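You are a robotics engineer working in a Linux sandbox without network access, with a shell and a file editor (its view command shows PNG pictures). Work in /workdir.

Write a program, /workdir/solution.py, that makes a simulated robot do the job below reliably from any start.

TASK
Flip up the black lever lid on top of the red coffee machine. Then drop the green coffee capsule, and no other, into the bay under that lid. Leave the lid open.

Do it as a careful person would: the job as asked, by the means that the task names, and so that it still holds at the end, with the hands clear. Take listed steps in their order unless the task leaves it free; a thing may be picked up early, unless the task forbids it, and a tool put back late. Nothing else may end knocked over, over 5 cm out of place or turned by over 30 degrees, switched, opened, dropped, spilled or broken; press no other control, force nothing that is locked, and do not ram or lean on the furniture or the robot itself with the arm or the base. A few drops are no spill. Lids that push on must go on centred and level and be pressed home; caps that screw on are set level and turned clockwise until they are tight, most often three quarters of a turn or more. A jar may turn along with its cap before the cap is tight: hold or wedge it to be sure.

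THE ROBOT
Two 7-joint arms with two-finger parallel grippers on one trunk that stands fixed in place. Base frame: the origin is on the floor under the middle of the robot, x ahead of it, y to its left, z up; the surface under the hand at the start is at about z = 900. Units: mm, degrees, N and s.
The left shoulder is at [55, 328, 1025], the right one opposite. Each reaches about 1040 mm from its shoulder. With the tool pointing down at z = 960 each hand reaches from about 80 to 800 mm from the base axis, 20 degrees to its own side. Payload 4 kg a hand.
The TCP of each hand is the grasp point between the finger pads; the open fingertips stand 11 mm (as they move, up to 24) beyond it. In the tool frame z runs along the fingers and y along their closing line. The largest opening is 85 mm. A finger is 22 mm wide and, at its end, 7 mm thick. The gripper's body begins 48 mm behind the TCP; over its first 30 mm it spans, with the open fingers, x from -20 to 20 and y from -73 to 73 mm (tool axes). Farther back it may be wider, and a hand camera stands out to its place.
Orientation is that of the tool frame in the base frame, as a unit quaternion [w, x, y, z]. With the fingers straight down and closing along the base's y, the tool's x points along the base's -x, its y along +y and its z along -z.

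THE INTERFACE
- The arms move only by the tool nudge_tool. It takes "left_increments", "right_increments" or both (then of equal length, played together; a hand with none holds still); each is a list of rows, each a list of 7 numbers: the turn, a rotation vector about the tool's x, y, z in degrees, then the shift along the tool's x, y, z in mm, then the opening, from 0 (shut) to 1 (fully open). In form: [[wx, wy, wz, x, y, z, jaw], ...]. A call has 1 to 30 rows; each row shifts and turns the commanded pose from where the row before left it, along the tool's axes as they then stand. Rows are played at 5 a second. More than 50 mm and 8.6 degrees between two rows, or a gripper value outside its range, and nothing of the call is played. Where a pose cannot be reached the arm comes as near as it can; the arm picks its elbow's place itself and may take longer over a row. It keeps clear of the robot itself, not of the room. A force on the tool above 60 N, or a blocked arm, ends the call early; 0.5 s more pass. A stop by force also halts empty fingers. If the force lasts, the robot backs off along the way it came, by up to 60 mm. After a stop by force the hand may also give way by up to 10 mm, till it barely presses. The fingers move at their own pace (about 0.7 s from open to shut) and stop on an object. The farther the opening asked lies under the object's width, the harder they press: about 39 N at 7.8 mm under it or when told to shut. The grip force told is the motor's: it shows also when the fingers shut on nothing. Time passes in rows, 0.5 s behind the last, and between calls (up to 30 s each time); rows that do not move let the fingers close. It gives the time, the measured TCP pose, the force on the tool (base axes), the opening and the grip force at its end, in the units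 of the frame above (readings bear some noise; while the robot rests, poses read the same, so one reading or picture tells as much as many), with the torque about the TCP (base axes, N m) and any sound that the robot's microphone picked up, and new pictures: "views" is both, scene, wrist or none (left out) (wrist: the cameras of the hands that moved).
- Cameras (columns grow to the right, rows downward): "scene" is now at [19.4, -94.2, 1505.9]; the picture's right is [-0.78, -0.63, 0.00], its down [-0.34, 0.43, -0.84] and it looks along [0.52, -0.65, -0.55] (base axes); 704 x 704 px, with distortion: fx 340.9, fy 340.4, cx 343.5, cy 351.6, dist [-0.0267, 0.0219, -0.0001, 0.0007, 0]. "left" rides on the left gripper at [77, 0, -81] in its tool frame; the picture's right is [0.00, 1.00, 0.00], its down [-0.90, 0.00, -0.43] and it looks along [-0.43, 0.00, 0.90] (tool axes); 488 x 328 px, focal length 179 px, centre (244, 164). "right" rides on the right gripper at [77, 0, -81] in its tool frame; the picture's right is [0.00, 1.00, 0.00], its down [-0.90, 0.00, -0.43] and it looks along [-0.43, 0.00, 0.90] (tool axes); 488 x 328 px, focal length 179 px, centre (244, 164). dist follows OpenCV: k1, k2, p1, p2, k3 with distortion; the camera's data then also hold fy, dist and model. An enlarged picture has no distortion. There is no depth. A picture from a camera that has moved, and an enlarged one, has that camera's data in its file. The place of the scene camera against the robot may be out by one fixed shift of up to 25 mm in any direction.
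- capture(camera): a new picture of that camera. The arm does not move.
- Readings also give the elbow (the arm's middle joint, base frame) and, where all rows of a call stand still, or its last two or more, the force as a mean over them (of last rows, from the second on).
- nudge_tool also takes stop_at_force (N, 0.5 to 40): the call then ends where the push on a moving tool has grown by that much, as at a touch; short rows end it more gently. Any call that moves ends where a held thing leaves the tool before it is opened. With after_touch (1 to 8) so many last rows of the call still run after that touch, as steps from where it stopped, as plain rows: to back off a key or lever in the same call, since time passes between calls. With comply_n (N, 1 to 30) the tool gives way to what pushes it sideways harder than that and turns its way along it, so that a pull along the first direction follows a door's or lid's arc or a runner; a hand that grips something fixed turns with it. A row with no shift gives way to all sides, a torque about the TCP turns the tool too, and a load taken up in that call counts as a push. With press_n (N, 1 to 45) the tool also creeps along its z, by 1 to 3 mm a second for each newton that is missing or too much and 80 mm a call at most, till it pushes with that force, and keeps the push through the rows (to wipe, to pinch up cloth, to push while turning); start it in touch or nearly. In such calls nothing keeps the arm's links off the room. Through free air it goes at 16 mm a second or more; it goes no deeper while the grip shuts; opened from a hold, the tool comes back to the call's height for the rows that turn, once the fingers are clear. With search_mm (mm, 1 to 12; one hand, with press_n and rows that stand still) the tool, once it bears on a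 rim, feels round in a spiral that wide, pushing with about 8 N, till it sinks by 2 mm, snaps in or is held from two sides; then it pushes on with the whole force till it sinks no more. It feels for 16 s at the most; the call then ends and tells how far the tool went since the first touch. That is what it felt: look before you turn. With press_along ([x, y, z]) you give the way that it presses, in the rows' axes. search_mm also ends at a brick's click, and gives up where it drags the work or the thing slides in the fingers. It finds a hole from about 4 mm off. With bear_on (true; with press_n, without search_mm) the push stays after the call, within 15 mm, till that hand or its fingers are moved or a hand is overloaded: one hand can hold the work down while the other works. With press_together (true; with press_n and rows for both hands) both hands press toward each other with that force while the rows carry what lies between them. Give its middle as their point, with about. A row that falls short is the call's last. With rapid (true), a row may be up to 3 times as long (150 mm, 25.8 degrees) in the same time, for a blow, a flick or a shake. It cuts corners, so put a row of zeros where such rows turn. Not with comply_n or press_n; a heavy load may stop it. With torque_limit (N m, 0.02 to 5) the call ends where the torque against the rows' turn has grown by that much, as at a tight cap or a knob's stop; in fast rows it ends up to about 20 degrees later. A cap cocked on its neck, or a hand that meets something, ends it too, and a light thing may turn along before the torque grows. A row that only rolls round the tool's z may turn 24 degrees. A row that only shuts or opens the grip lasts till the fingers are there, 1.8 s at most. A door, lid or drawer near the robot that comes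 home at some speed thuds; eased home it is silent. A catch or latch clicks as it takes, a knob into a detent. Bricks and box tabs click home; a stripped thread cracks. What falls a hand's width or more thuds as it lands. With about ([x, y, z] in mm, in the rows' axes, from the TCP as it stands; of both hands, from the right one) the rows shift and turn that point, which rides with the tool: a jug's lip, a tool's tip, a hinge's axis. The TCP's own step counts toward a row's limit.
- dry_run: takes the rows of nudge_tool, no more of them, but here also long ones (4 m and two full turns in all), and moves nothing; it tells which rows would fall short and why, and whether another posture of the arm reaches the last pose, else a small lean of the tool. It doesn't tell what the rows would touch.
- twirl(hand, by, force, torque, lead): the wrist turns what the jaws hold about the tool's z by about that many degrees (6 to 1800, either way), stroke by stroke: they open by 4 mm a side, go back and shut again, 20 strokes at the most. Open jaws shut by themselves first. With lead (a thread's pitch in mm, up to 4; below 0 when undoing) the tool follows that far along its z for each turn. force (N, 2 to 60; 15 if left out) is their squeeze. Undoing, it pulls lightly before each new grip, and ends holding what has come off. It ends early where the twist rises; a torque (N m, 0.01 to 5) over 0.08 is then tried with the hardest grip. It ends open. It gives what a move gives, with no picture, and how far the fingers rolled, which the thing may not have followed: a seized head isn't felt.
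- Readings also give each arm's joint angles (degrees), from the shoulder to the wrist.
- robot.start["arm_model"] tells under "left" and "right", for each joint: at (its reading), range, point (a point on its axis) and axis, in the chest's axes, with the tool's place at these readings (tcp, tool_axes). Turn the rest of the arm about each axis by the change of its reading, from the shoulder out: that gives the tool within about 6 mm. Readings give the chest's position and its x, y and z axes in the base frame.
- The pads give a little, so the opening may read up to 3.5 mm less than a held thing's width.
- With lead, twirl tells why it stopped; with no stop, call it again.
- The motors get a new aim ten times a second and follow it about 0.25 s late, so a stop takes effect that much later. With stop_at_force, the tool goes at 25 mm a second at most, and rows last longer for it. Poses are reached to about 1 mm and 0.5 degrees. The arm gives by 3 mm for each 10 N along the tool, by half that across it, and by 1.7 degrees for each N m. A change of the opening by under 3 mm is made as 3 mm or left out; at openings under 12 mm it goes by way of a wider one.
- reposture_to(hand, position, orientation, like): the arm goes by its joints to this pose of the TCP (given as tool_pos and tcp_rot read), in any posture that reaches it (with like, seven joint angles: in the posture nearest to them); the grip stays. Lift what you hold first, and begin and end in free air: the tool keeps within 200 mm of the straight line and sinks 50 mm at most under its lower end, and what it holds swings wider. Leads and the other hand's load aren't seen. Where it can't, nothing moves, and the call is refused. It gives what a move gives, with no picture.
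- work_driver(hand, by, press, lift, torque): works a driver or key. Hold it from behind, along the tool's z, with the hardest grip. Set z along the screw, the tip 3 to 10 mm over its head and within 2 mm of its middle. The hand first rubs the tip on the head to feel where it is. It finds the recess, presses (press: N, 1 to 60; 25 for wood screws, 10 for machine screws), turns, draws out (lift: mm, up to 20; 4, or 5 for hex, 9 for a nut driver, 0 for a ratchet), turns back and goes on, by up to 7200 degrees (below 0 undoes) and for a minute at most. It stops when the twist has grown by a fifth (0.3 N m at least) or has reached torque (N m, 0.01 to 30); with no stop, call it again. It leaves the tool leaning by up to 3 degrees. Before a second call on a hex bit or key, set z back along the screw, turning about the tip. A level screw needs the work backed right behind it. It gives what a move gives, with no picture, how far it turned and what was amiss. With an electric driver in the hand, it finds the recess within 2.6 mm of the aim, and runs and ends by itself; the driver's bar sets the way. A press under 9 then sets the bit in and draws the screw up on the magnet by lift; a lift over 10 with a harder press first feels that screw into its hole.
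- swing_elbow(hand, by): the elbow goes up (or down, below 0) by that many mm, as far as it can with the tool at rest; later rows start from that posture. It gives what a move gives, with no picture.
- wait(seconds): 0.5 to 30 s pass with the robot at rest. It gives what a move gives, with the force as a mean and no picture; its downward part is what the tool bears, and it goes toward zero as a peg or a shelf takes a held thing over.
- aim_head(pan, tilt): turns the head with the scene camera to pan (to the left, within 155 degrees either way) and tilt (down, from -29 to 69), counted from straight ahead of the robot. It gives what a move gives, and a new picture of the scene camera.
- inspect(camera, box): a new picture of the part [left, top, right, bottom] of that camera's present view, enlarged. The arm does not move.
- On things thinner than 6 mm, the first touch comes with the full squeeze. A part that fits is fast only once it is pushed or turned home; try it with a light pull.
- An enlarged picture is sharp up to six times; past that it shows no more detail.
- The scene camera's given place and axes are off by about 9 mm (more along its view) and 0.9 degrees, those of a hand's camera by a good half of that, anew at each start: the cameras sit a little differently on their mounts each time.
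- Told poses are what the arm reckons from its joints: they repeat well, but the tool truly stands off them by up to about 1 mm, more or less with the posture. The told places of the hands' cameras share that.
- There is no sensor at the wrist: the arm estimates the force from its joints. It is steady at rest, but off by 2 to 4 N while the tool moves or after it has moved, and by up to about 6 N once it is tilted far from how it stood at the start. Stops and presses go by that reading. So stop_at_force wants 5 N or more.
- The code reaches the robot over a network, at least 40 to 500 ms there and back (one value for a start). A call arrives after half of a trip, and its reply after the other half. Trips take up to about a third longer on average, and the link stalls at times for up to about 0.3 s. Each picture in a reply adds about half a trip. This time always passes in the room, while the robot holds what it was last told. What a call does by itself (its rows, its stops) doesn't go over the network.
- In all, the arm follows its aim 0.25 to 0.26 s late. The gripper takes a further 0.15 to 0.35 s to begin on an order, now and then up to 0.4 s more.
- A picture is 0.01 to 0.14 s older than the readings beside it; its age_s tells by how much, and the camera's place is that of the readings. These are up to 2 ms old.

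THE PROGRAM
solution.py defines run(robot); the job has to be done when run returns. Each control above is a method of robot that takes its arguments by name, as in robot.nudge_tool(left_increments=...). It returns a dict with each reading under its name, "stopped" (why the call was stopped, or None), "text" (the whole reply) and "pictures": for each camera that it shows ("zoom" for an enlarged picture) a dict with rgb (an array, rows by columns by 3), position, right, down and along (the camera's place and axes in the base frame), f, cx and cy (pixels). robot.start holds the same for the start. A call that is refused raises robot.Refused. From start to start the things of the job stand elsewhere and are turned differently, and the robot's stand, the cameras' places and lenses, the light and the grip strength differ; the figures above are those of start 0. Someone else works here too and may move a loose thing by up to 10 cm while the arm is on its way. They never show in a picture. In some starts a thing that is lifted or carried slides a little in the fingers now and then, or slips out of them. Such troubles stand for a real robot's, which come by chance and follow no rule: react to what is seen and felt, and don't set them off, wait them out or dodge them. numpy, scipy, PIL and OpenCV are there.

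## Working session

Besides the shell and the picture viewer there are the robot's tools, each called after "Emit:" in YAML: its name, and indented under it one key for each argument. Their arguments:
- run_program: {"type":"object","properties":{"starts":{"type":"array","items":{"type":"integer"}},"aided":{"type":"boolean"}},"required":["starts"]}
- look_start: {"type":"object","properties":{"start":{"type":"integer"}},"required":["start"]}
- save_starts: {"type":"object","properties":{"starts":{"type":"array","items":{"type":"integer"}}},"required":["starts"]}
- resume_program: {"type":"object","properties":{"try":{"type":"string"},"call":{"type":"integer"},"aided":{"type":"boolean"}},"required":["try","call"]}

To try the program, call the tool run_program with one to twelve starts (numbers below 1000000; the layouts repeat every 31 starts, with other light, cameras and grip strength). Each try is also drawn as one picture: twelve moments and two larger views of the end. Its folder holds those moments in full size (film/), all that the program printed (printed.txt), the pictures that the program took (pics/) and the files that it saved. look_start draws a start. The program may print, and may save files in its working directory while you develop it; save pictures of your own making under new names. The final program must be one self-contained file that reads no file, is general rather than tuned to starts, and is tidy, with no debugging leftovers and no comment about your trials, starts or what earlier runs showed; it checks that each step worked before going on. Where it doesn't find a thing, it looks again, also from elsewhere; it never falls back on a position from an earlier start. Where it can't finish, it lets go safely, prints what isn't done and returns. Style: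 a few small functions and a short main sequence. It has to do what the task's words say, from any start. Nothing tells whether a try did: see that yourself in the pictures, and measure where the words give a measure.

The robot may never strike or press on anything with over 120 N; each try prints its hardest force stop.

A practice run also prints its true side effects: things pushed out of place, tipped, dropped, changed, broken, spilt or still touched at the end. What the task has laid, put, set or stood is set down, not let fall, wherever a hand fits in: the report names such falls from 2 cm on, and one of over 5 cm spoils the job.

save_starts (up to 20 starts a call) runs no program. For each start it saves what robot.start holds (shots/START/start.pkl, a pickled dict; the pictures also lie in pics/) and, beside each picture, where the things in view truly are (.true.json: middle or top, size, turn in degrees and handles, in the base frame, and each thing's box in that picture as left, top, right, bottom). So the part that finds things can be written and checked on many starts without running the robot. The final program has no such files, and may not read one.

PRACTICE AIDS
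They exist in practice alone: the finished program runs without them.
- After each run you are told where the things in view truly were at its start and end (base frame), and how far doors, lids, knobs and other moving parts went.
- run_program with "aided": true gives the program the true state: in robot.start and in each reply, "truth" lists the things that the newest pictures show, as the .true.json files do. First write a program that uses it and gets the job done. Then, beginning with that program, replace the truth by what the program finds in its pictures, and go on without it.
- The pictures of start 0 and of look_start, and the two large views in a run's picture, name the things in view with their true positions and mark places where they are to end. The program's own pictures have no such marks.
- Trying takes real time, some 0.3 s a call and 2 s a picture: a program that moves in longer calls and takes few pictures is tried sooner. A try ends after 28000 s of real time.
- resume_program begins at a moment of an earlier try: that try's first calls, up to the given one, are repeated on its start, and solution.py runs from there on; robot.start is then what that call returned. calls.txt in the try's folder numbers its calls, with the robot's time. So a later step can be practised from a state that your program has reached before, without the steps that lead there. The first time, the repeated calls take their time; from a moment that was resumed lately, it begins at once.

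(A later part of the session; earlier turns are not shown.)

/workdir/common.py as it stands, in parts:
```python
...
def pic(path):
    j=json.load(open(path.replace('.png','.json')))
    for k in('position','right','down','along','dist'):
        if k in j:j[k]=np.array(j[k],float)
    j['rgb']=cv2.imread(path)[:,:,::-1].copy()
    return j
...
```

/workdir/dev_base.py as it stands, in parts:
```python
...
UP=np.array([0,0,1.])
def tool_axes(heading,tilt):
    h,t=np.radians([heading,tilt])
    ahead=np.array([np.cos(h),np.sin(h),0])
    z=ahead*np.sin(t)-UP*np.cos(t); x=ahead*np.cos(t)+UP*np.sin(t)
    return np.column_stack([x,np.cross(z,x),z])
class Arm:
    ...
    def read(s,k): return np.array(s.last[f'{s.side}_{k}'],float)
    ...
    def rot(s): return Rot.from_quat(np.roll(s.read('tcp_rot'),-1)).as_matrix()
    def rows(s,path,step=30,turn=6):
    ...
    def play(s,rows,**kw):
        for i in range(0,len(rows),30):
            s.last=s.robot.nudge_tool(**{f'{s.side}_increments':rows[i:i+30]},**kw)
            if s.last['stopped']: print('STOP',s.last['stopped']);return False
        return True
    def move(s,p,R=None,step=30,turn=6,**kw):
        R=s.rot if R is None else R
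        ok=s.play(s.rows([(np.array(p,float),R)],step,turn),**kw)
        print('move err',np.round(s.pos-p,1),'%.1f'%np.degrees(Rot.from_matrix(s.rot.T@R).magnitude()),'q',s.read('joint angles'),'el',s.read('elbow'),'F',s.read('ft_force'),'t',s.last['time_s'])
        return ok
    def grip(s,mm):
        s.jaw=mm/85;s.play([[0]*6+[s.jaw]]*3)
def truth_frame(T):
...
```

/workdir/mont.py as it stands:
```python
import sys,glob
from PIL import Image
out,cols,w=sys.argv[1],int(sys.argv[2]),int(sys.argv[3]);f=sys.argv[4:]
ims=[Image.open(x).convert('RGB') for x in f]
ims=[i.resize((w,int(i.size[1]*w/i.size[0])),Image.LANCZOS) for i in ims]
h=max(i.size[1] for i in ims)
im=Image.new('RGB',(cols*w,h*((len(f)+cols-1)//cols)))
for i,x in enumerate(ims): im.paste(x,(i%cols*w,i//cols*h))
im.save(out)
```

```bash
cd /workdir; cat > exp.py <<'E'
from scipy.optimize import brentq
def ext(g): return 24-57+np.sqrt(57**2-(g/2-6.5)**2)
def run(robot):
    R,o,hd=truth_frame(robot.start['truth'])
    M=lambda x,y,z:o+R@np.array([x,y,z],float)
    side='right' if o[1]<0 else 'left'
    a=Arm(robot,side)
    if abs(a.rot[2,2])>0.95:
        Rt=tool_axes(hd,60)
        q=np.roll(Rot.from_matrix(Rt).as_quat(),1)
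        like=list(a.read('joint angles'));like[4]=0;like[5]=40;like[6]=0
        a.last=robot.reposture_to(hand=side,position=list(map(float,M(0,-100,1200))),orientation=list(map(float,q)),like=list(map(float,like)))
    g=45;a.jaw=g/85
    A=np.array([11,-g/2,ext(g)]);B=np.array([-11,g/2,ext(g)])
    Rr=lambda r:tool_axes(hd+45,80)@Rot.from_euler('z',r,degrees=True).as_matrix()
    r=brentq(lambda r:(Rr(r)@(B-A))[2]-11,-60,0);Rl=Rr(r)
    d=(Rl@(B-A))@R;print('roll',r,d)
    P=M(38-d[0],-1,1132)-Rl@A
    back=Rl[:,2]*[1,1,0]
    a.move(P-60*back,Rl)
    a.move(P,Rl,step=10,stop_at_force=8,views='wrist')
    R0=a.rot;p0=a.pos
    for i in range(12):
        ok=a.play([[0,0,3,0,0,0,a.jaw],[0]*6+[a.jaw],[0]*6+[a.jaw],[0]*6+[a.jaw]],about=[0,0,float(ext(g))])
        lid=[t for t in a.last['truth'] if t['name']=='capsule lid'][0]
        print((i+1)*3,((a.pos-p0)@R).round(1),np.degrees(Rot.from_matrix(R0.T@a.rot).as_rotvec()).round(1),'F',(a.read('ft_force')@R).round(1),'T',(a.read('ft_torque')@a.rot).round(2),lid['now'],((lid['pivot']-o)@R-[0,113,1141]).round(0),a.read('opening'),a.read('grasp_force'),a.last.get('sound'))
        if not ok or lid['now']>15: break
    robot.capture(camera=side)
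E
cat dev_base.py exp.py > solution.py
```

```text
(no output)
```

Emit:
resume_program:
  try: "runs/006_start14"
  call: 2
  aided: true

```text
start 14: the program ran to its end; ended at 39 s after 15 calls; force stops 0; side effects: coffee machine is still touched; coffee machine lid is still touched; picture: runs/011_start14/film.png
truly, at the start (base frame, mm): capsule lid middle [900.0, -122.0, 1142.0], turned to -0.0 degrees (shut 0.0, open 95.0); coffee capsule middle [502.0, -194.0, 913.0], turned -126.0 degrees; back left hob knob middle [329.0, 350.0, 783.0], turned to 0.0 degrees (shut 0.0, open 270.0); front left hob knob middle [279.0, 392.0, 783.0], turned to 0.0 degrees (shut 0.0, open 270.0); back right hob knob middle [490.0, 216.0, 783.0], turned to 0.0 degrees (shut 0.0, open 270.0); oven function dial middle [217.0, 443.0, 785.0], turned to 0.0 degrees (shut 0.0, open 180.0); coffee capsule middle [693.0, -470.0, 917.0], turned -40.0 degrees; front right hob knob middle [540.0, 174.0, 783.0], turned to 0.0 degrees (shut 0.0, open 270.0); coffee capsule middle [718.0, -439.0, 917.0], turned -40.0 degrees; capsule box middle [721.0, -467.0, 942.0], turned 50.0 degrees; coffee capsule middle [723.0, -495.0, 917.0], turned -40.0 degrees; coffee capsule middle [749.0, -465.0, 917.0], turned -40.0 degrees
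truly, at the end (base frame, mm): capsule lid middle [901.0, -123.0, 1153.0], turned to 9.8 degrees (shut 0.0, open 95.0); coffee capsule middle [502.0, -194.0, 913.0], turned -126.0 degrees; capsule bay top [921.0, -131.0, 1108.0], turned -112.0 degrees; coffee machine lungo key middle [987.0, -200.0, 1110.0], slid to -0.0 (shut 0.0, open 3.0); coffee machine power key middle [1023.0, -215.0, 1110.0], slid to -0.0 (shut 0.0, open 3.0); capsule coffee machine middle [998.0, -162.0, 1019.0], turned -112.0 degrees; water tank middle [1119.0, -210.0, 1015.0], turned -40.0 degrees; back left hob knob middle [329.0, 350.0, 783.0], turned to 0.0 degrees (shut 0.0, open 270.0); front left hob knob middle [279.0, 392.0, 783.0], turned to 0.0 degrees (shut 0.0, open 270.0); back right hob knob middle [490.0, 216.0, 783.0], turned to 0.0 degrees (shut 0.0, open 270.0); wooden spoon middle [1184.0, 57.0, 1049.0], turned 8.0 degrees; oven function dial middle [217.0, 443.0, 785.0], turned to 0.0 degrees (shut 0.0, open 180.0); coffee capsule middle [718.0, -439.0, 917.0], turned -40.0 degrees; serving spoon middle [1174.0, 94.0, 1049.0], turned -70.0 degrees; beige pot middle [899.0, -512.0, 1003.0], turned -40.0 degrees; coffee capsule middle [749.0, -465.0, 917.0], turned -40.0 degrees
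truly, parts that move: capsule lid turns from 0 (shut) to 95 (open) degrees: -0 at the start, -0 to 9.8 on the way, 9.8 at the end; back left hob knob turns from 0 (shut) to 270 (open) degrees: 0 at the start, 0 to 0 on the way, 0 at the end; front left hob knob turns from 0 (shut) to 270 (open) degrees: 0 at the start, 0 to 0 on the way, 0 at the end; back right hob knob turns from 0 (shut) to 270 (open) degrees: 0 at the start, 0 to 0 on the way, 0 at the end; oven function dial turns from 0 (shut) to 180 (open) degrees: 0 at the start, 0 to 0 on the way, 0 at the end; front right hob knob turns from 0 (shut) to 270 (open) degrees: 0 at the start, 0 to 0 on the way, 0 at the end; coffee machine power key slides from 0 (shut) to 3 (open) mm: -0 at the start, -0 to -0 on the way, -0 at the end; coffee machine lungo key slides from 0 (shut) to 3 (open) mm: -0 at the start, -0 to -0 on the way, -0 at the end
roll -38.93837256580573 [33.15557403 35.89857811 11.        ]
move err [-0.3  0.6 -1. ] 0.3 q [ -27.3   41.6  -54.6   97.7  174.7   24.3 -103.1] el [ 300.9 -464.1 1343.1] F [-1.4 -3.2  3.4] t 16.2
move err [0.2 0.6 1.1] 0.2 q [-22.   48.3 -55.4  85.6 165.5  20.  -89.8] el [ 345.  -453.9 1308. ] F [ 0.7 -2.   3.5] t 19.3
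3 [ 1.3 -0.2 -0.5] [0.2 0.1 3.1] F [1.8 0.7 1.9] T [ 0.43 -0.31 -0.21] -0.0 [0. 0. 0.] 45.1 0.1 None
6 [ 1.3 -0.1 -0.2] [0.3 0.1 5.8] F [2.  1.3 2.7] T [ 0.68 -0.36 -0.25] -0.0 [0. 0. 0.] 45.1 0.1 None
9 [ 0.7 -0.1 -0.7] [-0.  -0.1  8.8] F [2.  0.4 1.7] T [ 0.59 -0.49 -0.38] 0.0 [0. 0. 0.] 45.1 0.6 None
12 [ 0.6  0.1 -1.9] [ 0.3 -0.  12.1] F [ 2.   0.1 -2.6] T [ 0.52 -0.5  -0.45] 0.0 [0. 0. 0.] 45.6 1.4 None
15 [ 0.6  0.  -2. ] [ 0.3 -0.1 13.5] F [ 2.8 -1.3 -5.6] T [ 0.3  -0.46 -1.16] 0.1 [0. 0. 0.] 46.1 3.7 None
18 [1.1 0.5 0.3] [ 0.4  0.1 18.1] F [2.  0.4 3.1] T [ 0.34 -0.52 -0.39] 2.6 [0. 0. 0.] 45.6 0.6 None
21 [0.6 0.1 1.5] [ 0.  -0.  20.9] F [2.8 0.8 6.6] T [ 0.58 -0.67 -0.45] 3.5 [0. 0. 0.] 45.6 0.9 None
24 [0.7 0.5 2.5] [-0.2  0.  23.7] F [2.7 3.2 8. ] T [ 0.79 -0.59 -0.54] 4.7 [0. 0. 0.] 46.1 2.1 None
27 [1.  0.7 3.7] [-0.3  0.4 26.8] F [0.3 2.3 8.9] T [ 0.25 -0.56 -0.41] 6.0 [0. 0. 0.] 46.1 1.6 None
30 [1.  0.7 5. ] [-0.3  0.5 29.6] F [1.  2.7 9. ] T [ 0.3  -0.57 -0.56] 7.2 [0. 0. 0.] 46.1 1.5 None
33 [1.1 0.9 6.1] [-0.3  0.6 32.4] F [ 0.2  2.9 11.4] T [ 0.21 -0.72 -0.46] 8.4 [0. 0. 0.] 45.6 1.0 None
36 [1.3 1.3 7.5] [-0.3  0.6 35.5] F [ 0.   1.8 12.2] T [ 0.14 -0.46 -0.53] 9.8 [0. 0. 0.] 45.6 1.0 None
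```

```bash
cd /workdir; cat runs/011_start14/calls.txt | tr '\n' ';'; cat > exp.py <<'E'
def ext(g): return 24-57+np.sqrt(57**2-(g/2-6.5)**2)
def run(robot):
    R,o,hd=truth_frame([{'name':'capsule lid','handles':[[858.0, -106.0, 1143.0]],'pivot':[963.0, -148.0, 1141.0],'axis':[0.37, 0.93, 0.0]}])
    M=lambda x,y,z:o+R@np.array([x,y,z],float)
    side='right'
    a=Arm(robot,side)
    g=45;a.jaw=g/85
    A=np.array([11,-g/2,ext(g)])
    Rl=a.rot
    x0=((a.pos+Rl@A-o)@R);print(x0)
    def show(tag):
        lid=[t for t in a.last['truth'] if t['name']=='capsule lid'][0]
        print(tag,((a.pos+a.rot@A-o)@R).round(1),'F',(a.read('ft_force')@R).round(1),lid['now'],((lid['pivot']-o)@R-[0,113,1141]).round(0),a.last.get('sound'))
    for th0 in (15,25,35,45,55,65,75,83,88,92,95):
        r=np.interp(th0,[10,30,95],[114,106,100]);th=np.radians(th0)
        a.play(a.rows([(M(x0[0],113-r*np.cos(th),1141+r*np.sin(th))-Rl@A,Rl)],step=5),views='wrist' if th0 in(45,92) else 'none');show(th0)
    a.move(a.pos+R@[20,-50,0]);show('back')
    a.jaw=1.0
    Rv=tool_axes(hd,60)
    a.move(M(0,-60,1200),Rv,views='both');show('look')
    robot.inspect(camera=side,box=[122,0,366,164])
    Rv=tool_axes(hd+15,60)
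    a.move(M(0,20,1190),Rv,views='wrist')
    robot.inspect(camera=side,box=[122,60,366,224])
    a.move(M(0,45,1165),Rv,views='wrist')
    robot.inspect(camera=side,box=[152,100,336,224]);show('end')
E
cat dev_base.py exp.py > solution.py
```

```text
1 11.1 s reposture_to;2 11.2 s inspect;3 16.2 s nudge_tool;4 19.3 s nudge_tool;5 21.6 s nudge_tool;6 23.0 s nudge_tool;7 24.5 s nudge_tool;8 26.0 s nudge_tool;9 27.4 s nudge_tool;10 29.4 s nudge_tool;11 30.9 s nudge_tool;12 32.4 s nudge_tool;13 33.9 s nudge_tool;14 35.4 s nudge_tool;15 36.8 s nudge_tool;16 38.3 s nudge_tool;17 38.4 s capture;
```

Emit:
resume_program:
  try: "runs/011_start14"
  call: 12
  aided: true

```text
start 14: the program ran to its end; ended at 58 s after 18 calls; force stops 0; side effects: none; picture: runs/012_start14/film.png
truly, at the start (base frame, mm): capsule lid middle [900.0, -122.0, 1142.0], turned to -0.0 degrees (shut 0.0, open 95.0); coffee capsule middle [502.0, -194.0, 913.0], turned -126.0 degrees; back left hob knob middle [329.0, 350.0, 783.0], turned to 0.0 degrees (shut 0.0, open 270.0); front left hob knob middle [279.0, 392.0, 783.0], turned to 0.0 degrees (shut 0.0, open 270.0); back right hob knob middle [490.0, 216.0, 783.0], turned to 0.0 degrees (shut 0.0, open 270.0); oven function dial middle [217.0, 443.0, 785.0], turned to 0.0 degrees (shut 0.0, open 180.0); coffee capsule middle [693.0, -470.0, 917.0], turned -40.0 degrees; front right hob knob middle [540.0, 174.0, 783.0], turned to 0.0 degrees (shut 0.0, open 270.0); coffee capsule middle [718.0, -439.0, 917.0], turned -40.0 degrees; capsule box middle [721.0, -467.0, 942.0], turned 50.0 degrees; coffee capsule middle [723.0, -495.0, 917.0], turned -40.0 degrees; coffee capsule middle [749.0, -465.0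, 917.0], turned -40.0 degrees
truly, at the end (base frame, mm): capsule lid middle [970.0, -150.0, 1209.0], turned to 95.0 degrees (shut 0.0, open 95.0); coffee capsule middle [502.0, -194.0, 913.0], turned -126.0 degrees; capsule bay top [921.0, -131.0, 1108.0], turned -112.0 degrees; coffee machine espresso key middle [1017.0, -126.0, 1110.0], slid to -0.0 (shut 0.0, open 3.0); coffee machine lungo key middle [987.0, -200.0, 1110.0], slid to -0.0 (shut 0.0, open 3.0); coffee machine power key middle [1023.0, -215.0, 1110.0], slid to -0.0 (shut 0.0, open 3.0); capsule coffee machine middle [998.0, -162.0, 1019.0], turned -112.0 degrees; water tank middle [1119.0, -210.0, 1015.0], turned -40.0 degrees; wooden spoon middle [1184.0, 57.0, 1049.0], turned 8.0 degrees; back left hob knob middle [329.0, 350.0, 783.0], turned to 0.0 degrees (shut 0.0, open 270.0); serving spoon middle [1174.0, 94.0, 1049.0], turned -70.0 degrees; front left hob knob middle [279.0, 392.0, 783.0], turned to 0.0 degrees (shut 0.0, open 270.0); back right hob knob middle [490.0, 216.0, 783.0], turned to 0.0 degrees (shut 0.0, open 270.0); capsule coffee machine plug middle [1043.0, -463.0, 1020.0], turned -130.0 degrees; oven function dial middle [217.0, 443.0, 785.0], turned to 0.0 degrees (shut 0.0, open 180.0); utensil crock middle [1190.0, 79.0, 1000.0], turned -40.0 degrees
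truly, parts that move: capsule lid turns from 0 (shut) to 95 (open) degrees: -0 at the start, -0 to 95 on the way, 95 at the end; back left hob knob turns from 0 (shut) to 270 (open) degrees: 0 at the start, 0 to 0 on the way, 0 at the end; front left hob knob turns from 0 (shut) to 270 (open) degrees: 0 at the start, 0 to 0 on the way, 0 at the end; back right hob knob turns from 0 (shut) to 270 (open) degrees: 0 at the start, 0 to 0 on the way, 0 at the end; oven function dial turns from 0 (shut) to 180 (open) degrees: 0 at the start, 0 to 0 on the way, 0 at the end; front right hob knob turns from 0 (shut) to 270 (open) degrees: 0 at the start, 0 to 0 on the way, 0 at the end; coffee machine espresso key slides from 0 (shut) to 3 (open) mm: -0 at the start, -0 to -0 on the way, -0 at the end; coffee machine lungo key slides from 0 (shut) to 3 (open) mm: -0 at the start, -0 to -0 on the way, -0 at the end
[3.64943119e+00 2.28045711e-01 1.14585755e+03]
15 [   4.6    4.7 1167.9] F [2.4 2.6 1.8] 15.7 [0. 0. 0.] None
25 [   2.7   15.  1186.4] F [2.3 1.2 3.3] 26.4 [0. 0. 0.] None
35 [   3.8   26.4 1201.7] F [ 2.1 -1.   1.5] 36.5 [0. 0. 0.] None
45 [   3.7   38.9 1214.6] F [ 3.1 -1.6  2.3] 46.1 [0. 0. 0.] None
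55 [   3.9   54.  1226.1] F [1.1 1.  3.4] 56.4 [0. 0. 0.] None
65 [   3.3   68.9 1234.1] F [2.  3.2 2.6] 65.7 [0. 0. 0.] None
75 [   4.2   87.1 1239.1] F [2.  0.9 3.7] 76.3 [0. 0. 0.] None
83 [   3.7  100.8 1241.4] F [0.2 2.  3.5] 83.9 [0. 0. 0.] None
88 [   3.7  109.2 1241.9] F [ 1.9 -0.3  2.8] 89.3 [0. 0. 0.] None
92 [   3.9  116.3 1241.9] F [2.5 0.9 2.1] 94.5 [0. 0. 0.] None
95 [   3.2  117.6 1241.9] F [ 5.2 -6.2  2.3] 95.0 [0. 0. 0.] None
move err [ 4.5 -1.7 -1.6] 0.7 q [-15.6  43.3 -39.4  63.4 130.8  -3.5 -88.7] el [ 332.9 -412.9 1334.1] F [ 1.5 -1.9  3. ] t 50.4
back [  23.    72.7 1240.3] F [1.2 2.1 3. ] 95.0 [0. 0. 0.] None
move err [-0.8 -0.3  0.4] 0.3 q [ 28.   44.6 -20.1  42.   69.3  69.8 -70.9] el [ 321.9 -197.  1326.1] F [-1.2 -2.5  4.2] t 54.3
look [ -22.   -36.4 1198.9] F [ 2.8 -0.2  4.2] 95.0 [0. 0. 0.] None
move err [-0.9 -0.5  0.3] 0.6 q [ 15.2  45.7 -26.5  42.9  64.   51.4 -55.5] el [ 350. -257. 1320.] F [-0.1 -2.   2.7] t 56.0
move err [0.6 0.7 0.3] 0.3 q [ 14.4  49.1 -25.8  41.   64.3  48.5 -54.5] el [ 368.  -257.1 1302. ] F [-2.  -1.   2.6] t 57.4
end [ -28.9   62.9 1164. ] F [ 1.7 -1.5  2.6] 95.0 [0. 0. 0.] None
```

```bash
cd /workdir; ls runs/012_start14/pics/*.png | tr '\n' ' '; python3 mont.py m.png 3 540 $(ls runs/012_start14/pics/*.png | grep -v -e 000_ -e scene | tail -8) runs/006_start14/pics/042_zoom.png runs/006_start14/pics/037_right.png runs/006_start14/pics/039_right.png runs/006_start14/pics/040_zoom.png
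```

```text
runs/012_start14/pics/022_right.png runs/012_start14/pics/030_right.png runs/012_start14/pics/033_right.png runs/012_start14/pics/033_scene.png runs/012_start14/pics/034_zoom.png runs/012_start14/pics/035_right.png runs/012_start14/pics/036_zoom.png runs/012_start14/pics/037_right.png runs/012_start14/pics/038_zoom.png 
```

View /workdir/m.png

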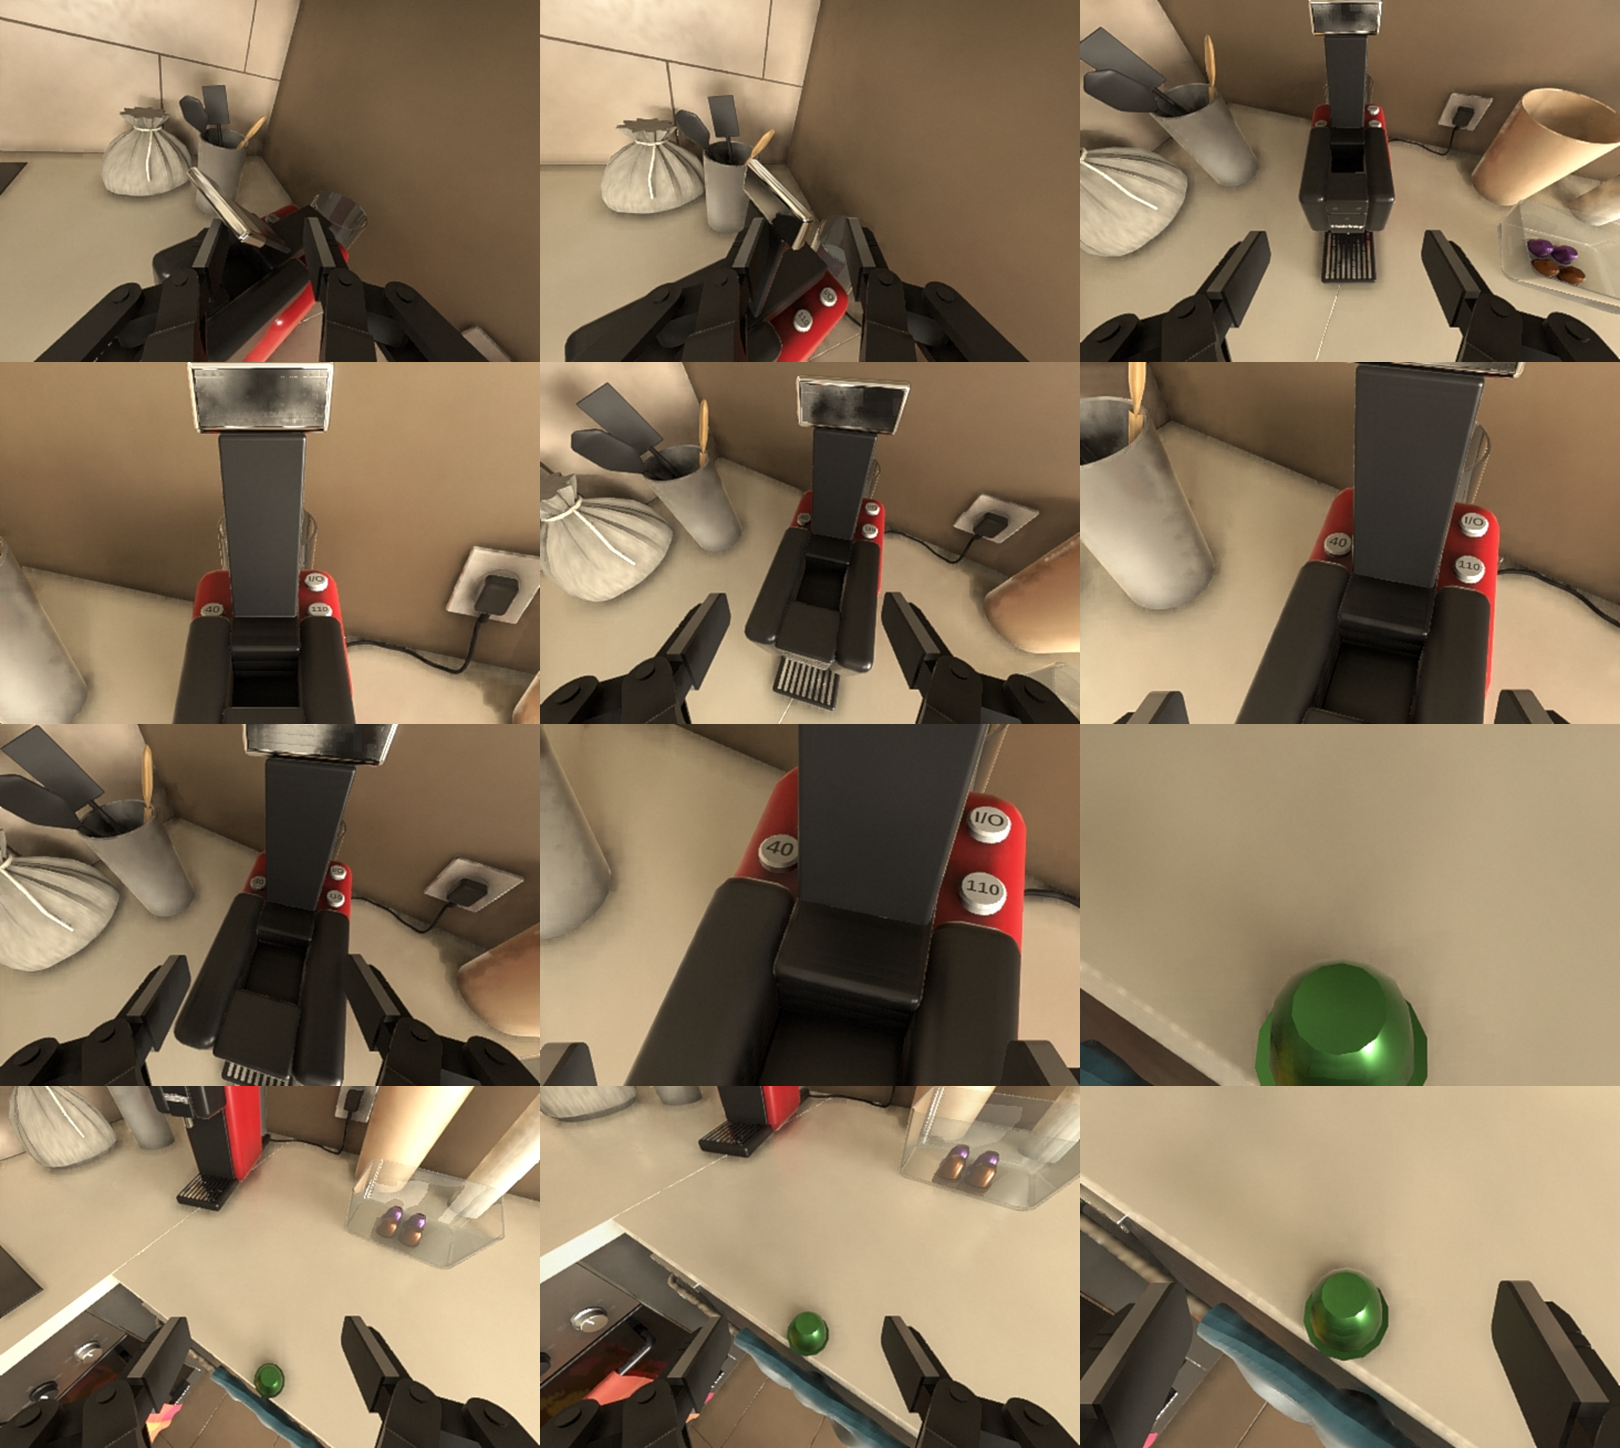

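```bash
cd /workdir; cat > vis0.py <<'E'
import numpy as np, cv2, itertools
from scipy.optimize import least_squares, minimize
from scipy.ndimage import map_coordinates
from scipy.spatial.transform import Rotation as Rot
AROUND,BLACK,RED,BRIGHT,OTHER=range(5)
COLOURS=np.array([[150,140,120],[40,40,40],[180,25,25],[220,220,220],[0,0,0]],float)
def block(xs,ys,zs,r=0.0):
    ways=np.array([w for w in itertools.product(range(3),repeat=3) if any(w)],float)
    ways/=np.linalg.norm(ways,axis=1,keepdims=True)
    lo,hi=np.array([xs,ys,zs],float).T
    mid,half=(lo+hi)/2,abs(hi-lo)/2-r
    return np.vstack([mid+np.array(s)*(half+r*ways) for s in itertools.product((-1,1),repeat=3)])
def disc(x,y,r,zs):
    a=np.linspace(0,2*np.pi,24,endpoint=False)
    return np.array([[x+r*np.cos(t),y+r*np.sin(t),z] for t in a for z in zs])
def project(p,P):
    d=np.atleast_2d(P)-p['position'];z=np.maximum(d@p['along'],1.0)
    x,y=d@p['right']/z,d@p['down']/z
    k1,k2=p.get('dist',(0,0))[:2];r=np.minimum(x*x+y*y,3);g=1+k1*r+k2*r*r
    return np.column_stack([p['cx']+p['f']*x*g,p['cy']+p.get('fy',p['f'])*y*g])-HALF
HALF=0.5
def paint(pic,parts):
    lab=np.zeros(pic['rgb'].shape[:2],np.uint8);hulls=[]
    for i,(kind,P) in enumerate(parts):
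        uv=project(pic,P).clip(-4000,4000)
        h=cv2.convexHull(uv.astype(np.float32),returnPoints=False)[:,0]
        cv2.fillConvexPoly(lab,np.round(uv[h]*16).astype(np.int32),i+1,shift=4);hulls.append((h,uv[h]))
    return lab,hulls
def sample(img,uv,order=1):
    return map_coordinates(img,[uv[...,1],uv[...,0]],order=order,mode='nearest')
def outline(pic,parts):
    lab,hulls=paint(pic,parts);kinds=np.array([AROUND]+[k for k,_ in parts]);H,W=lab.shape
    out=[]
    for i,((kind,P),(h,uv)) in enumerate(zip(parts,hulls)):
        if kind==OTHER: continue
        side=np.roll(uv,-1,0)-uv;L=np.linalg.norm(side,axis=1)+1e-9;cum=np.r_[0,np.cumsum(L)]
        s=np.arange(0,cum[-1],3.0);j=np.searchsorted(cum,s,'right')-1;t=(s-cum[j])/L[j]
        a,b=h[j],np.roll(h,-1)[j]
        at=project(pic,P[a]*(1-t[:,None])+P[b]*t[:,None]);n=side[j][:,::-1]*[1,-1]/L[j,None]
        inner,outer=sample(lab,at-2*n,0),sample(lab,at+3*n,0)
        ok=(inner==i+1)&(outer<=i)&(kinds[outer]!=kind)&(kinds[outer]!=OTHER)&(at>4).all(1)&(at<[W-5,H-5]).all(1)
        c=COLOURS[kinds[outer]]-COLOURS[kind];c/=np.linalg.norm(c,axis=1,keepdims=True)+1e-9
        out.append((np.full(ok.sum(),i),a[ok],b[ok],t[ok],at[ok],n[ok],c[ok]))
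    return [np.concatenate(x) for x in zip(*out)]
def find_edges(pic,at,n,c,reach):
    img=cv2.GaussianBlur(pic['rgb'].astype(np.float32),(0,0),0.8)
    s=np.arange(-reach-1,reach+1.01,0.5);uv=at[:,None]+s[None,:,None]*n[:,None]
    prof=sum(sample(img[...,k],uv)*c[:,k,None] for k in range(3))
    g=prof[:,2:]-prof[:,:-2];s=s[1:-1]
    k=np.argmax((g*np.exp(-0.5*(s/(reach*1.0))**2))[:,1:-1],1)+1;r=np.arange(len(k))
    for _ in range(2): k=np.clip(k+np.where(g[r,k+1]>g[r,k],1,np.where(g[r,k-1]>g[r,k],-1,0)),1,len(s)-2)
    g0,g1,g2=g[r,k-1],g[r,k],g[r,k+1]
    off=s[k]+0.25*((g0-g2)/np.minimum(g0-2*g1+g2,-1e-6)).clip(-2,2)
    return at+off[:,None]*n,g1>3
D0=dict(bw=62,by0=62,by1=215,bz=208,br=16,kx=40,ky=157,ky2=193,kr=9,kz=214,sw=21,sy=203,sz=236,cw=52,cy0=6,cy1=132,cz0=152,cz1=238,cr=8,
 tw=50,ty0=-32,tz=24,tr=6,fw=46,hw=30,hy0=-11,hy1=12,hz0=239,hz1=247,hr=2.5,lw=20)
def machine_parts(lid=0,**kw):
    d={**D0,**kw};g=type('D',(),d)
    turn=Rot.from_euler('x',-lid,degrees=True).as_matrix();H=np.array([0,113,241.])
    sw=lambda P:(P-H)@turn.T+H
    return [(OTHER,disc(0,280,50,(0,230))),
     (RED,block((-g.bw,g.bw),(g.by0,g.by1),(0,g.bz),g.br)),
     (BRIGHT,disc(g.kx,g.ky2,g.kr,(g.bz,g.kz))),(BRIGHT,disc(g.kx,g.ky,g.kr,(g.bz,g.kz))),(BRIGHT,disc(-g.kx,g.ky,g.kr,(g.bz,g.kz))),
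     (BLACK,block((-g.sw,g.sw),(110,g.sy),(g.bz-2,g.sz),2)),
     (BLACK,block((-g.fw,g.fw),(g.by0-1,g.by0),(10,g.bz-10))),
     (BLACK,block((-g.tw,g.tw),(g.ty0,g.by0),(0,g.tz),g.tr)),
     (BLACK,block((-g.cw,g.cw),(g.cy0,g.cy1),(g.bz-g.cr,g.cz1),g.cr)),
     (BLACK,block((-g.cw,g.cw),(g.cy0,g.by0+g.cr),(g.cz0,g.cz1),g.cr)),
     (BLACK,sw(block((-g.lw,g.lw),(10,115),(238,245),2))),
     (BRIGHT,sw(block((-g.hw,g.hw),(g.hy0,g.hy1),(g.hz0,g.hz1),g.hr)))]
def ext(g): return 24-57+np.sqrt(57**2-(g/2-6.5)**2)
F0=dict(e=0,x1=11,x0=-11,th=7,r=1.0,gap=0)
def finger_parts(gp,**kw):
    g=type('D',(),{**F0,**kw});tip=ext(gp)+g.e;h=gp/2+g.gap
    P=[]
    for s in(-1,1):
        P+=[(OTHER,block((-9,9),(s*(h+4),s*(h+20)),(tip-60,tip-3))),(BLACK,block((g.x0,g.x1),(s*h,s*(h+g.th)),(tip-37,tip),g.r)),(OTHER,block((-16,16),(s*(h-8),s*(h+20)),(tip-70,tip-33)))]
    return P
def draw(pic,parts,k=2):
    _,_,_,_,at,n,c=outline(pic,parts)
    im=cv2.resize((255*(pic['rgb'][...,::-1]/255.)**0.7).astype(np.uint8),None,fx=k,fy=k,interpolation=cv2.INTER_CUBIC)
    for p in at: cv2.circle(im,tuple(np.round(((p+0.5)*k-0.5)*16).astype(int)),14,(0,255,0),-1,cv2.LINE_AA,4)
    return im
E
cat > t1.py <<'E'
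from vis0 import *
from common import pic,load,mframe
np.set_printoptions(precision=2,suppress=True)
MP=np.array([77,0,-81.]);
def toolof(p):
    a=np.arctan2(.4305,.9026);C=np.array([[0,1,0],[-np.cos(a),0,-np.sin(a)],[-np.sin(a),0,np.cos(a)]]).T
    R=np.column_stack([p['right'],p['down'],p['along']])@C.T
    return R,p['position']-R@MP
def fit(views,x0,sig,reaches=(12,6,3,3)):
    x=np.array(x0,float)
    for reach in reaches:
        obs=[]
        for p,fn in views:
            i,a,b,t,at,n,c=outline(p,fn(x));e,ok=find_edges(p,at,n,c,reach)
            off=np.r_[0,np.cumsum([len(P) for _,P in fn(x)])]
            obs.append(((off[i]+a)[ok],(off[i]+b)[ok],t[ok,None],e[ok],n[ok]))
        def res(x):
            r=[]
            for (p,fn),(a,b,t,e,n) in zip(views,obs):
                P=np.vstack([q for _,q in fn(x)]);r.append(((project(p,P[a]*(1-t)+P[b]*t)-e)*n).sum(1))
            return np.concatenate(r+[(x-x0)/sig*0.3])
        s=least_squares(res,x,loss='cauchy',f_scale=reach/6,diff_step=None);x=s.x
    return x,np.mean(abs(s.fun)<1)
if __name__=='__main__':
    ims=[]
    for n,g in(('003',85.1),('005',40)):
        p=pic(f'runs/006_start14/pics/{n}_zoom.png');R,o=toolof(p)
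        fn=lambda x:[(k,(P-x)@R.T+o) for k,P in finger_parts(g)]
        x,q=fit([(p,fn)],np.zeros(3),np.full(3,5.),(20,10,5,3));print(x,q)
        ims.append(draw(p,fn(x)))
    cv2.imwrite('m.png',np.vstack(ims))
E
python3 t1.py
```

```text
[1.29 2.25 7.62] 0.8018867924528302
[2.76 2.34 7.9 ] 0.7746478873239436
```

View /workdir/m.png

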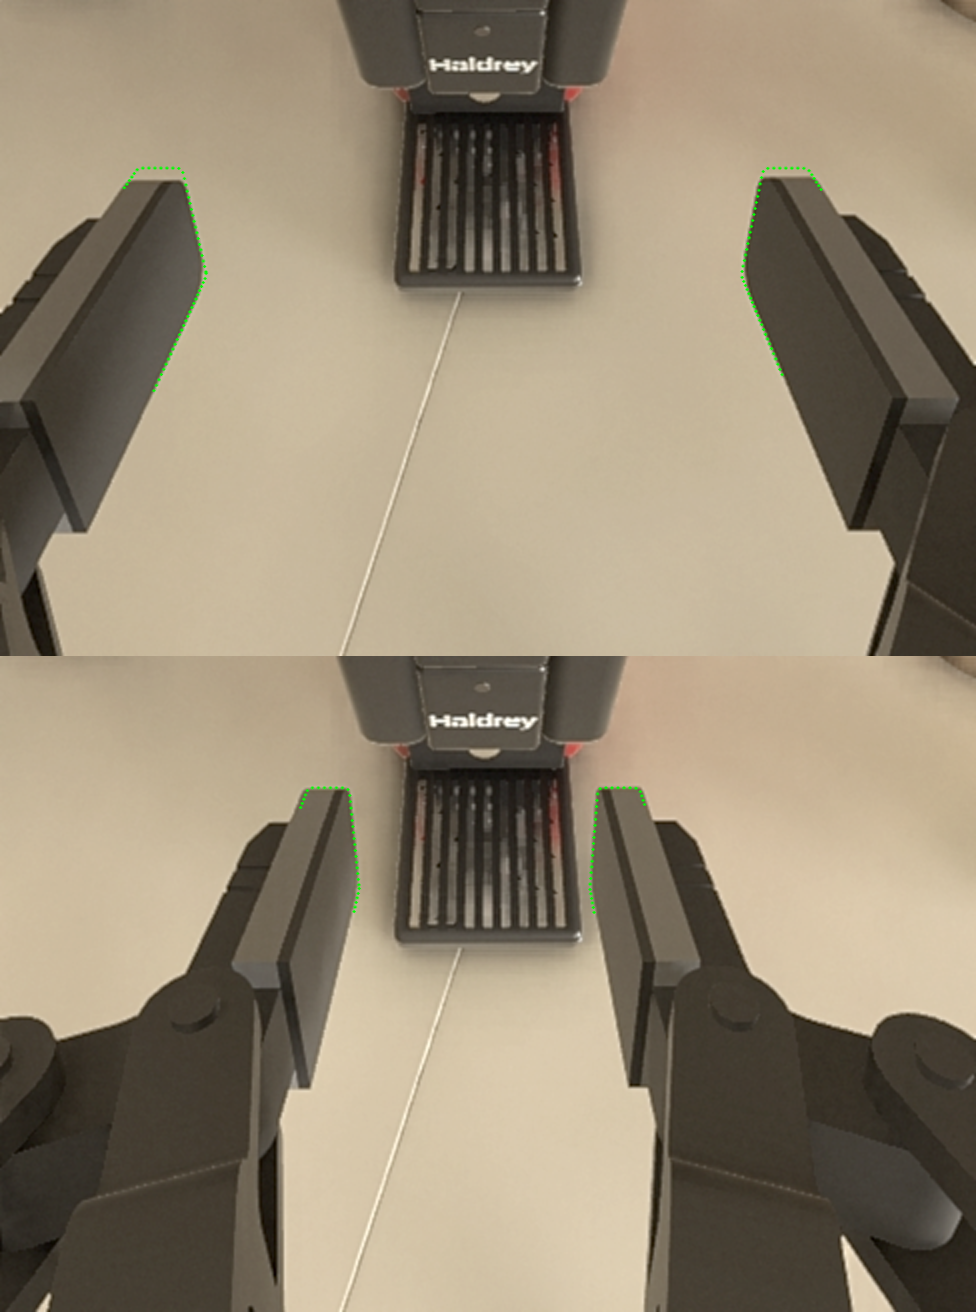

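```bash
cd /workdir; cat > exp.py <<'E'
from scipy.optimize import brentq
def ext(g): return 24-57+np.sqrt(57**2-(g/2-6.5)**2)
def run(robot):
    LOG=[]
    try: job(robot,LOG)
    finally: pickle.dump(LOG,open('log.pkl','wb'))
def job(robot,LOG):
    R,o,hd=truth_frame(robot.start['truth'])
    M=lambda x,y,z:o+R@np.array([x,y,z],float)
    side='right' if o[1]<0 else 'left';sg=1 if side=='right' else -1
    a=Arm(robot,side);S=np.array([55,-328*sg,1025.])
    def rec(tag,box=None,cam=None):
        cam=cam or side
        r=robot.inspect(camera=cam,box=box) if box else robot.capture(camera=cam)
        p=r['pictures']['zoom' if box else cam]
        LOG.append(dict(tag=tag,pic=p,pos=a.pos,rot=a.rot,g=float(a.read('opening')),truth=r['truth']));return r
    def repo(p,Rt):
        w=p-310*Rt[:,2]-S
        b=np.degrees(np.arctan2(*(p-S)[[1,0]]))
        a.last=robot.reposture_to(hand=side,position=list(map(float,p)),orientation=list(map(float,np.roll(Rot.from_matrix(Rt).as_quat(),1))),like=[sg*b,30,0,80,0,0,0])
        print('repo',a.read('joint angles'),a.read('elbow'),(a.pos-p).round(1),a.last['time_s'],a.last['stopped'])
    def lid(): return [t['now'] for t in a.last['truth'] if t['name']=='capsule lid']
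    def cap():
        c=[t for t in a.last['truth'] if t['name']=='coffee capsule' and not(915<t['centre'][2]<920)]
        return c[0] if c else None
    d=M(0,67,0)-S;skew=np.clip(np.degrees(np.arctan2(d[1],d[0]))-hd,-20,20)
    Rv=tool_axes(hd+skew,55)
    repo(M(10,-110,1215),Rv)
    rec('stand');rec('fing',[122,164,366,328])
    a.move(M(5,-45,1205),Rv);rec('look');rec('lookz',[92,10,396,214])
    g=45;a.grip(g);a.move(M(10,-110,1215),Rv);rec('fing45',[122,164,366,328])
    A=np.array([11,-g/2,ext(g)]);B=np.array([-11,g/2,ext(g)])
    Rr=lambda r:tool_axes(hd+45,80)@Rot.from_euler('z',r,degrees=True).as_matrix()
    r=brentq(lambda r:(Rr(r)@(B-A))[2]-11,-60,0);Rl=Rr(r)
    d=(Rl@(B-A))@R;xa=38-d[0]
    P=M(xa,-1,1132)-Rl@A;back=Rl[:,2]*[1,1,0]
    repo(P-110*back+40*UP,Rl)
    a.move(P-45*back,Rl);rec('prepry')
    a.move(P,Rl,step=10,stop_at_force=8)
    R1=Rr(r+27)
    a.move(P,R1,turn=3);print('pried',lid(),a.read('opening'),a.last['text'].split('\n')[-2:]);rec('pried')
    path=[]
    for th0 in range(10,95,12):
        rr=np.interp(th0,[10,30,95],[114,106,100]);th=np.radians(min(th0,93))
        path.append((M(xa,113-rr*np.cos(th),1141+rr*np.sin(th))-R1@A,R1))
    a.play(a.rows(path,step=12),stop_at_force=9);print('arc',lid(),a.read('joint angles'),a.read('ft_force'))
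    a.move(a.pos-110*back)
    a.jaw=65/85
    a.move(M(10,-60,1215),Rv);rec('open');print('open',lid())
    c=np.array(cap()['centre']);c[2]=900
    for off in (0,-15,15,-30,30,-45,45,-60,60,-75,75):
        Rp=tool_axes(hd+off,55);low=Rp@np.array([-11,0,23.5]);ahead=Rp[:,2]*[1,1,0]/np.sin(np.radians(55))
        G=c+7*ahead+13*UP-low
        if np.linalg.norm(G-(310+50)*Rp[:,2]-S)>290: break
    print('pick heading',off)
    a.move(M(30,-130,1215),Rv)
    repo(G+130*UP-30*ahead,Rp);rec('hover')
    print('cap moved',np.array(cap()['centre'])-c);c=np.array(cap()['centre']);c[2]=900;G=c+7*ahead+13*UP-low
    a.move(G-45*Rp[:,2]+10*UP,Rp);rec('pregrasp')
    print('cap moved',np.array(cap()['centre'])-c);c=np.array(cap()['centre']);c[2]=900;G=c+7*ahead+13*UP-low
    a.move(G,Rp,step=15);rec('grasp')
    a.grip(0);a.grip(0);print('grip',a.read('opening'),a.read('grasp_force'),cap());rec('gripped')
    a.move(G+130*UP,Rp);rec('lifted');print('lifted',a.read('opening'),cap())
    repo(M(10,-130,1215),Rv);rec('carried');print('carried',a.read('opening'),cap())
    low=Rv@np.array([-11,0,23.5]);ahead=Rv[:,2]*[1,1,0]/np.sin(np.radians(55))
    Dp=M(0,67,1140.5)+7*ahead-low
    a.move(Dp+35*UP-60*ahead,Rv);rec('near');rec('nearz',[122,70,366,234])
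    a.move(Dp+20*UP,Rv);rec('above');print('above',((cap()['centre']-o)@R).round(0))
    a.move(Dp,Rv,step=10,stop_at_force=8);print('down',((cap()['centre']-o)@R).round(0))
    a.grip(40);a.move(Dp+45*UP-40*ahead,Rv);rec('done');print('done',cap(),((cap()['centre']-o)@R).round(0),lid())
    a.move(M(10,-130,1215),Rv)
E
sed -i "s/^        print('move err'.*/        if not ok or np.linalg.norm(s.pos-p)>2.5: print('move err',np.round(s.pos-p,1),'q',s.read('joint angles'),'t',s.last['time_s'])/" dev_base.py
cat dev_base.py exp.py > solution.py
```

```text
(no output)
```

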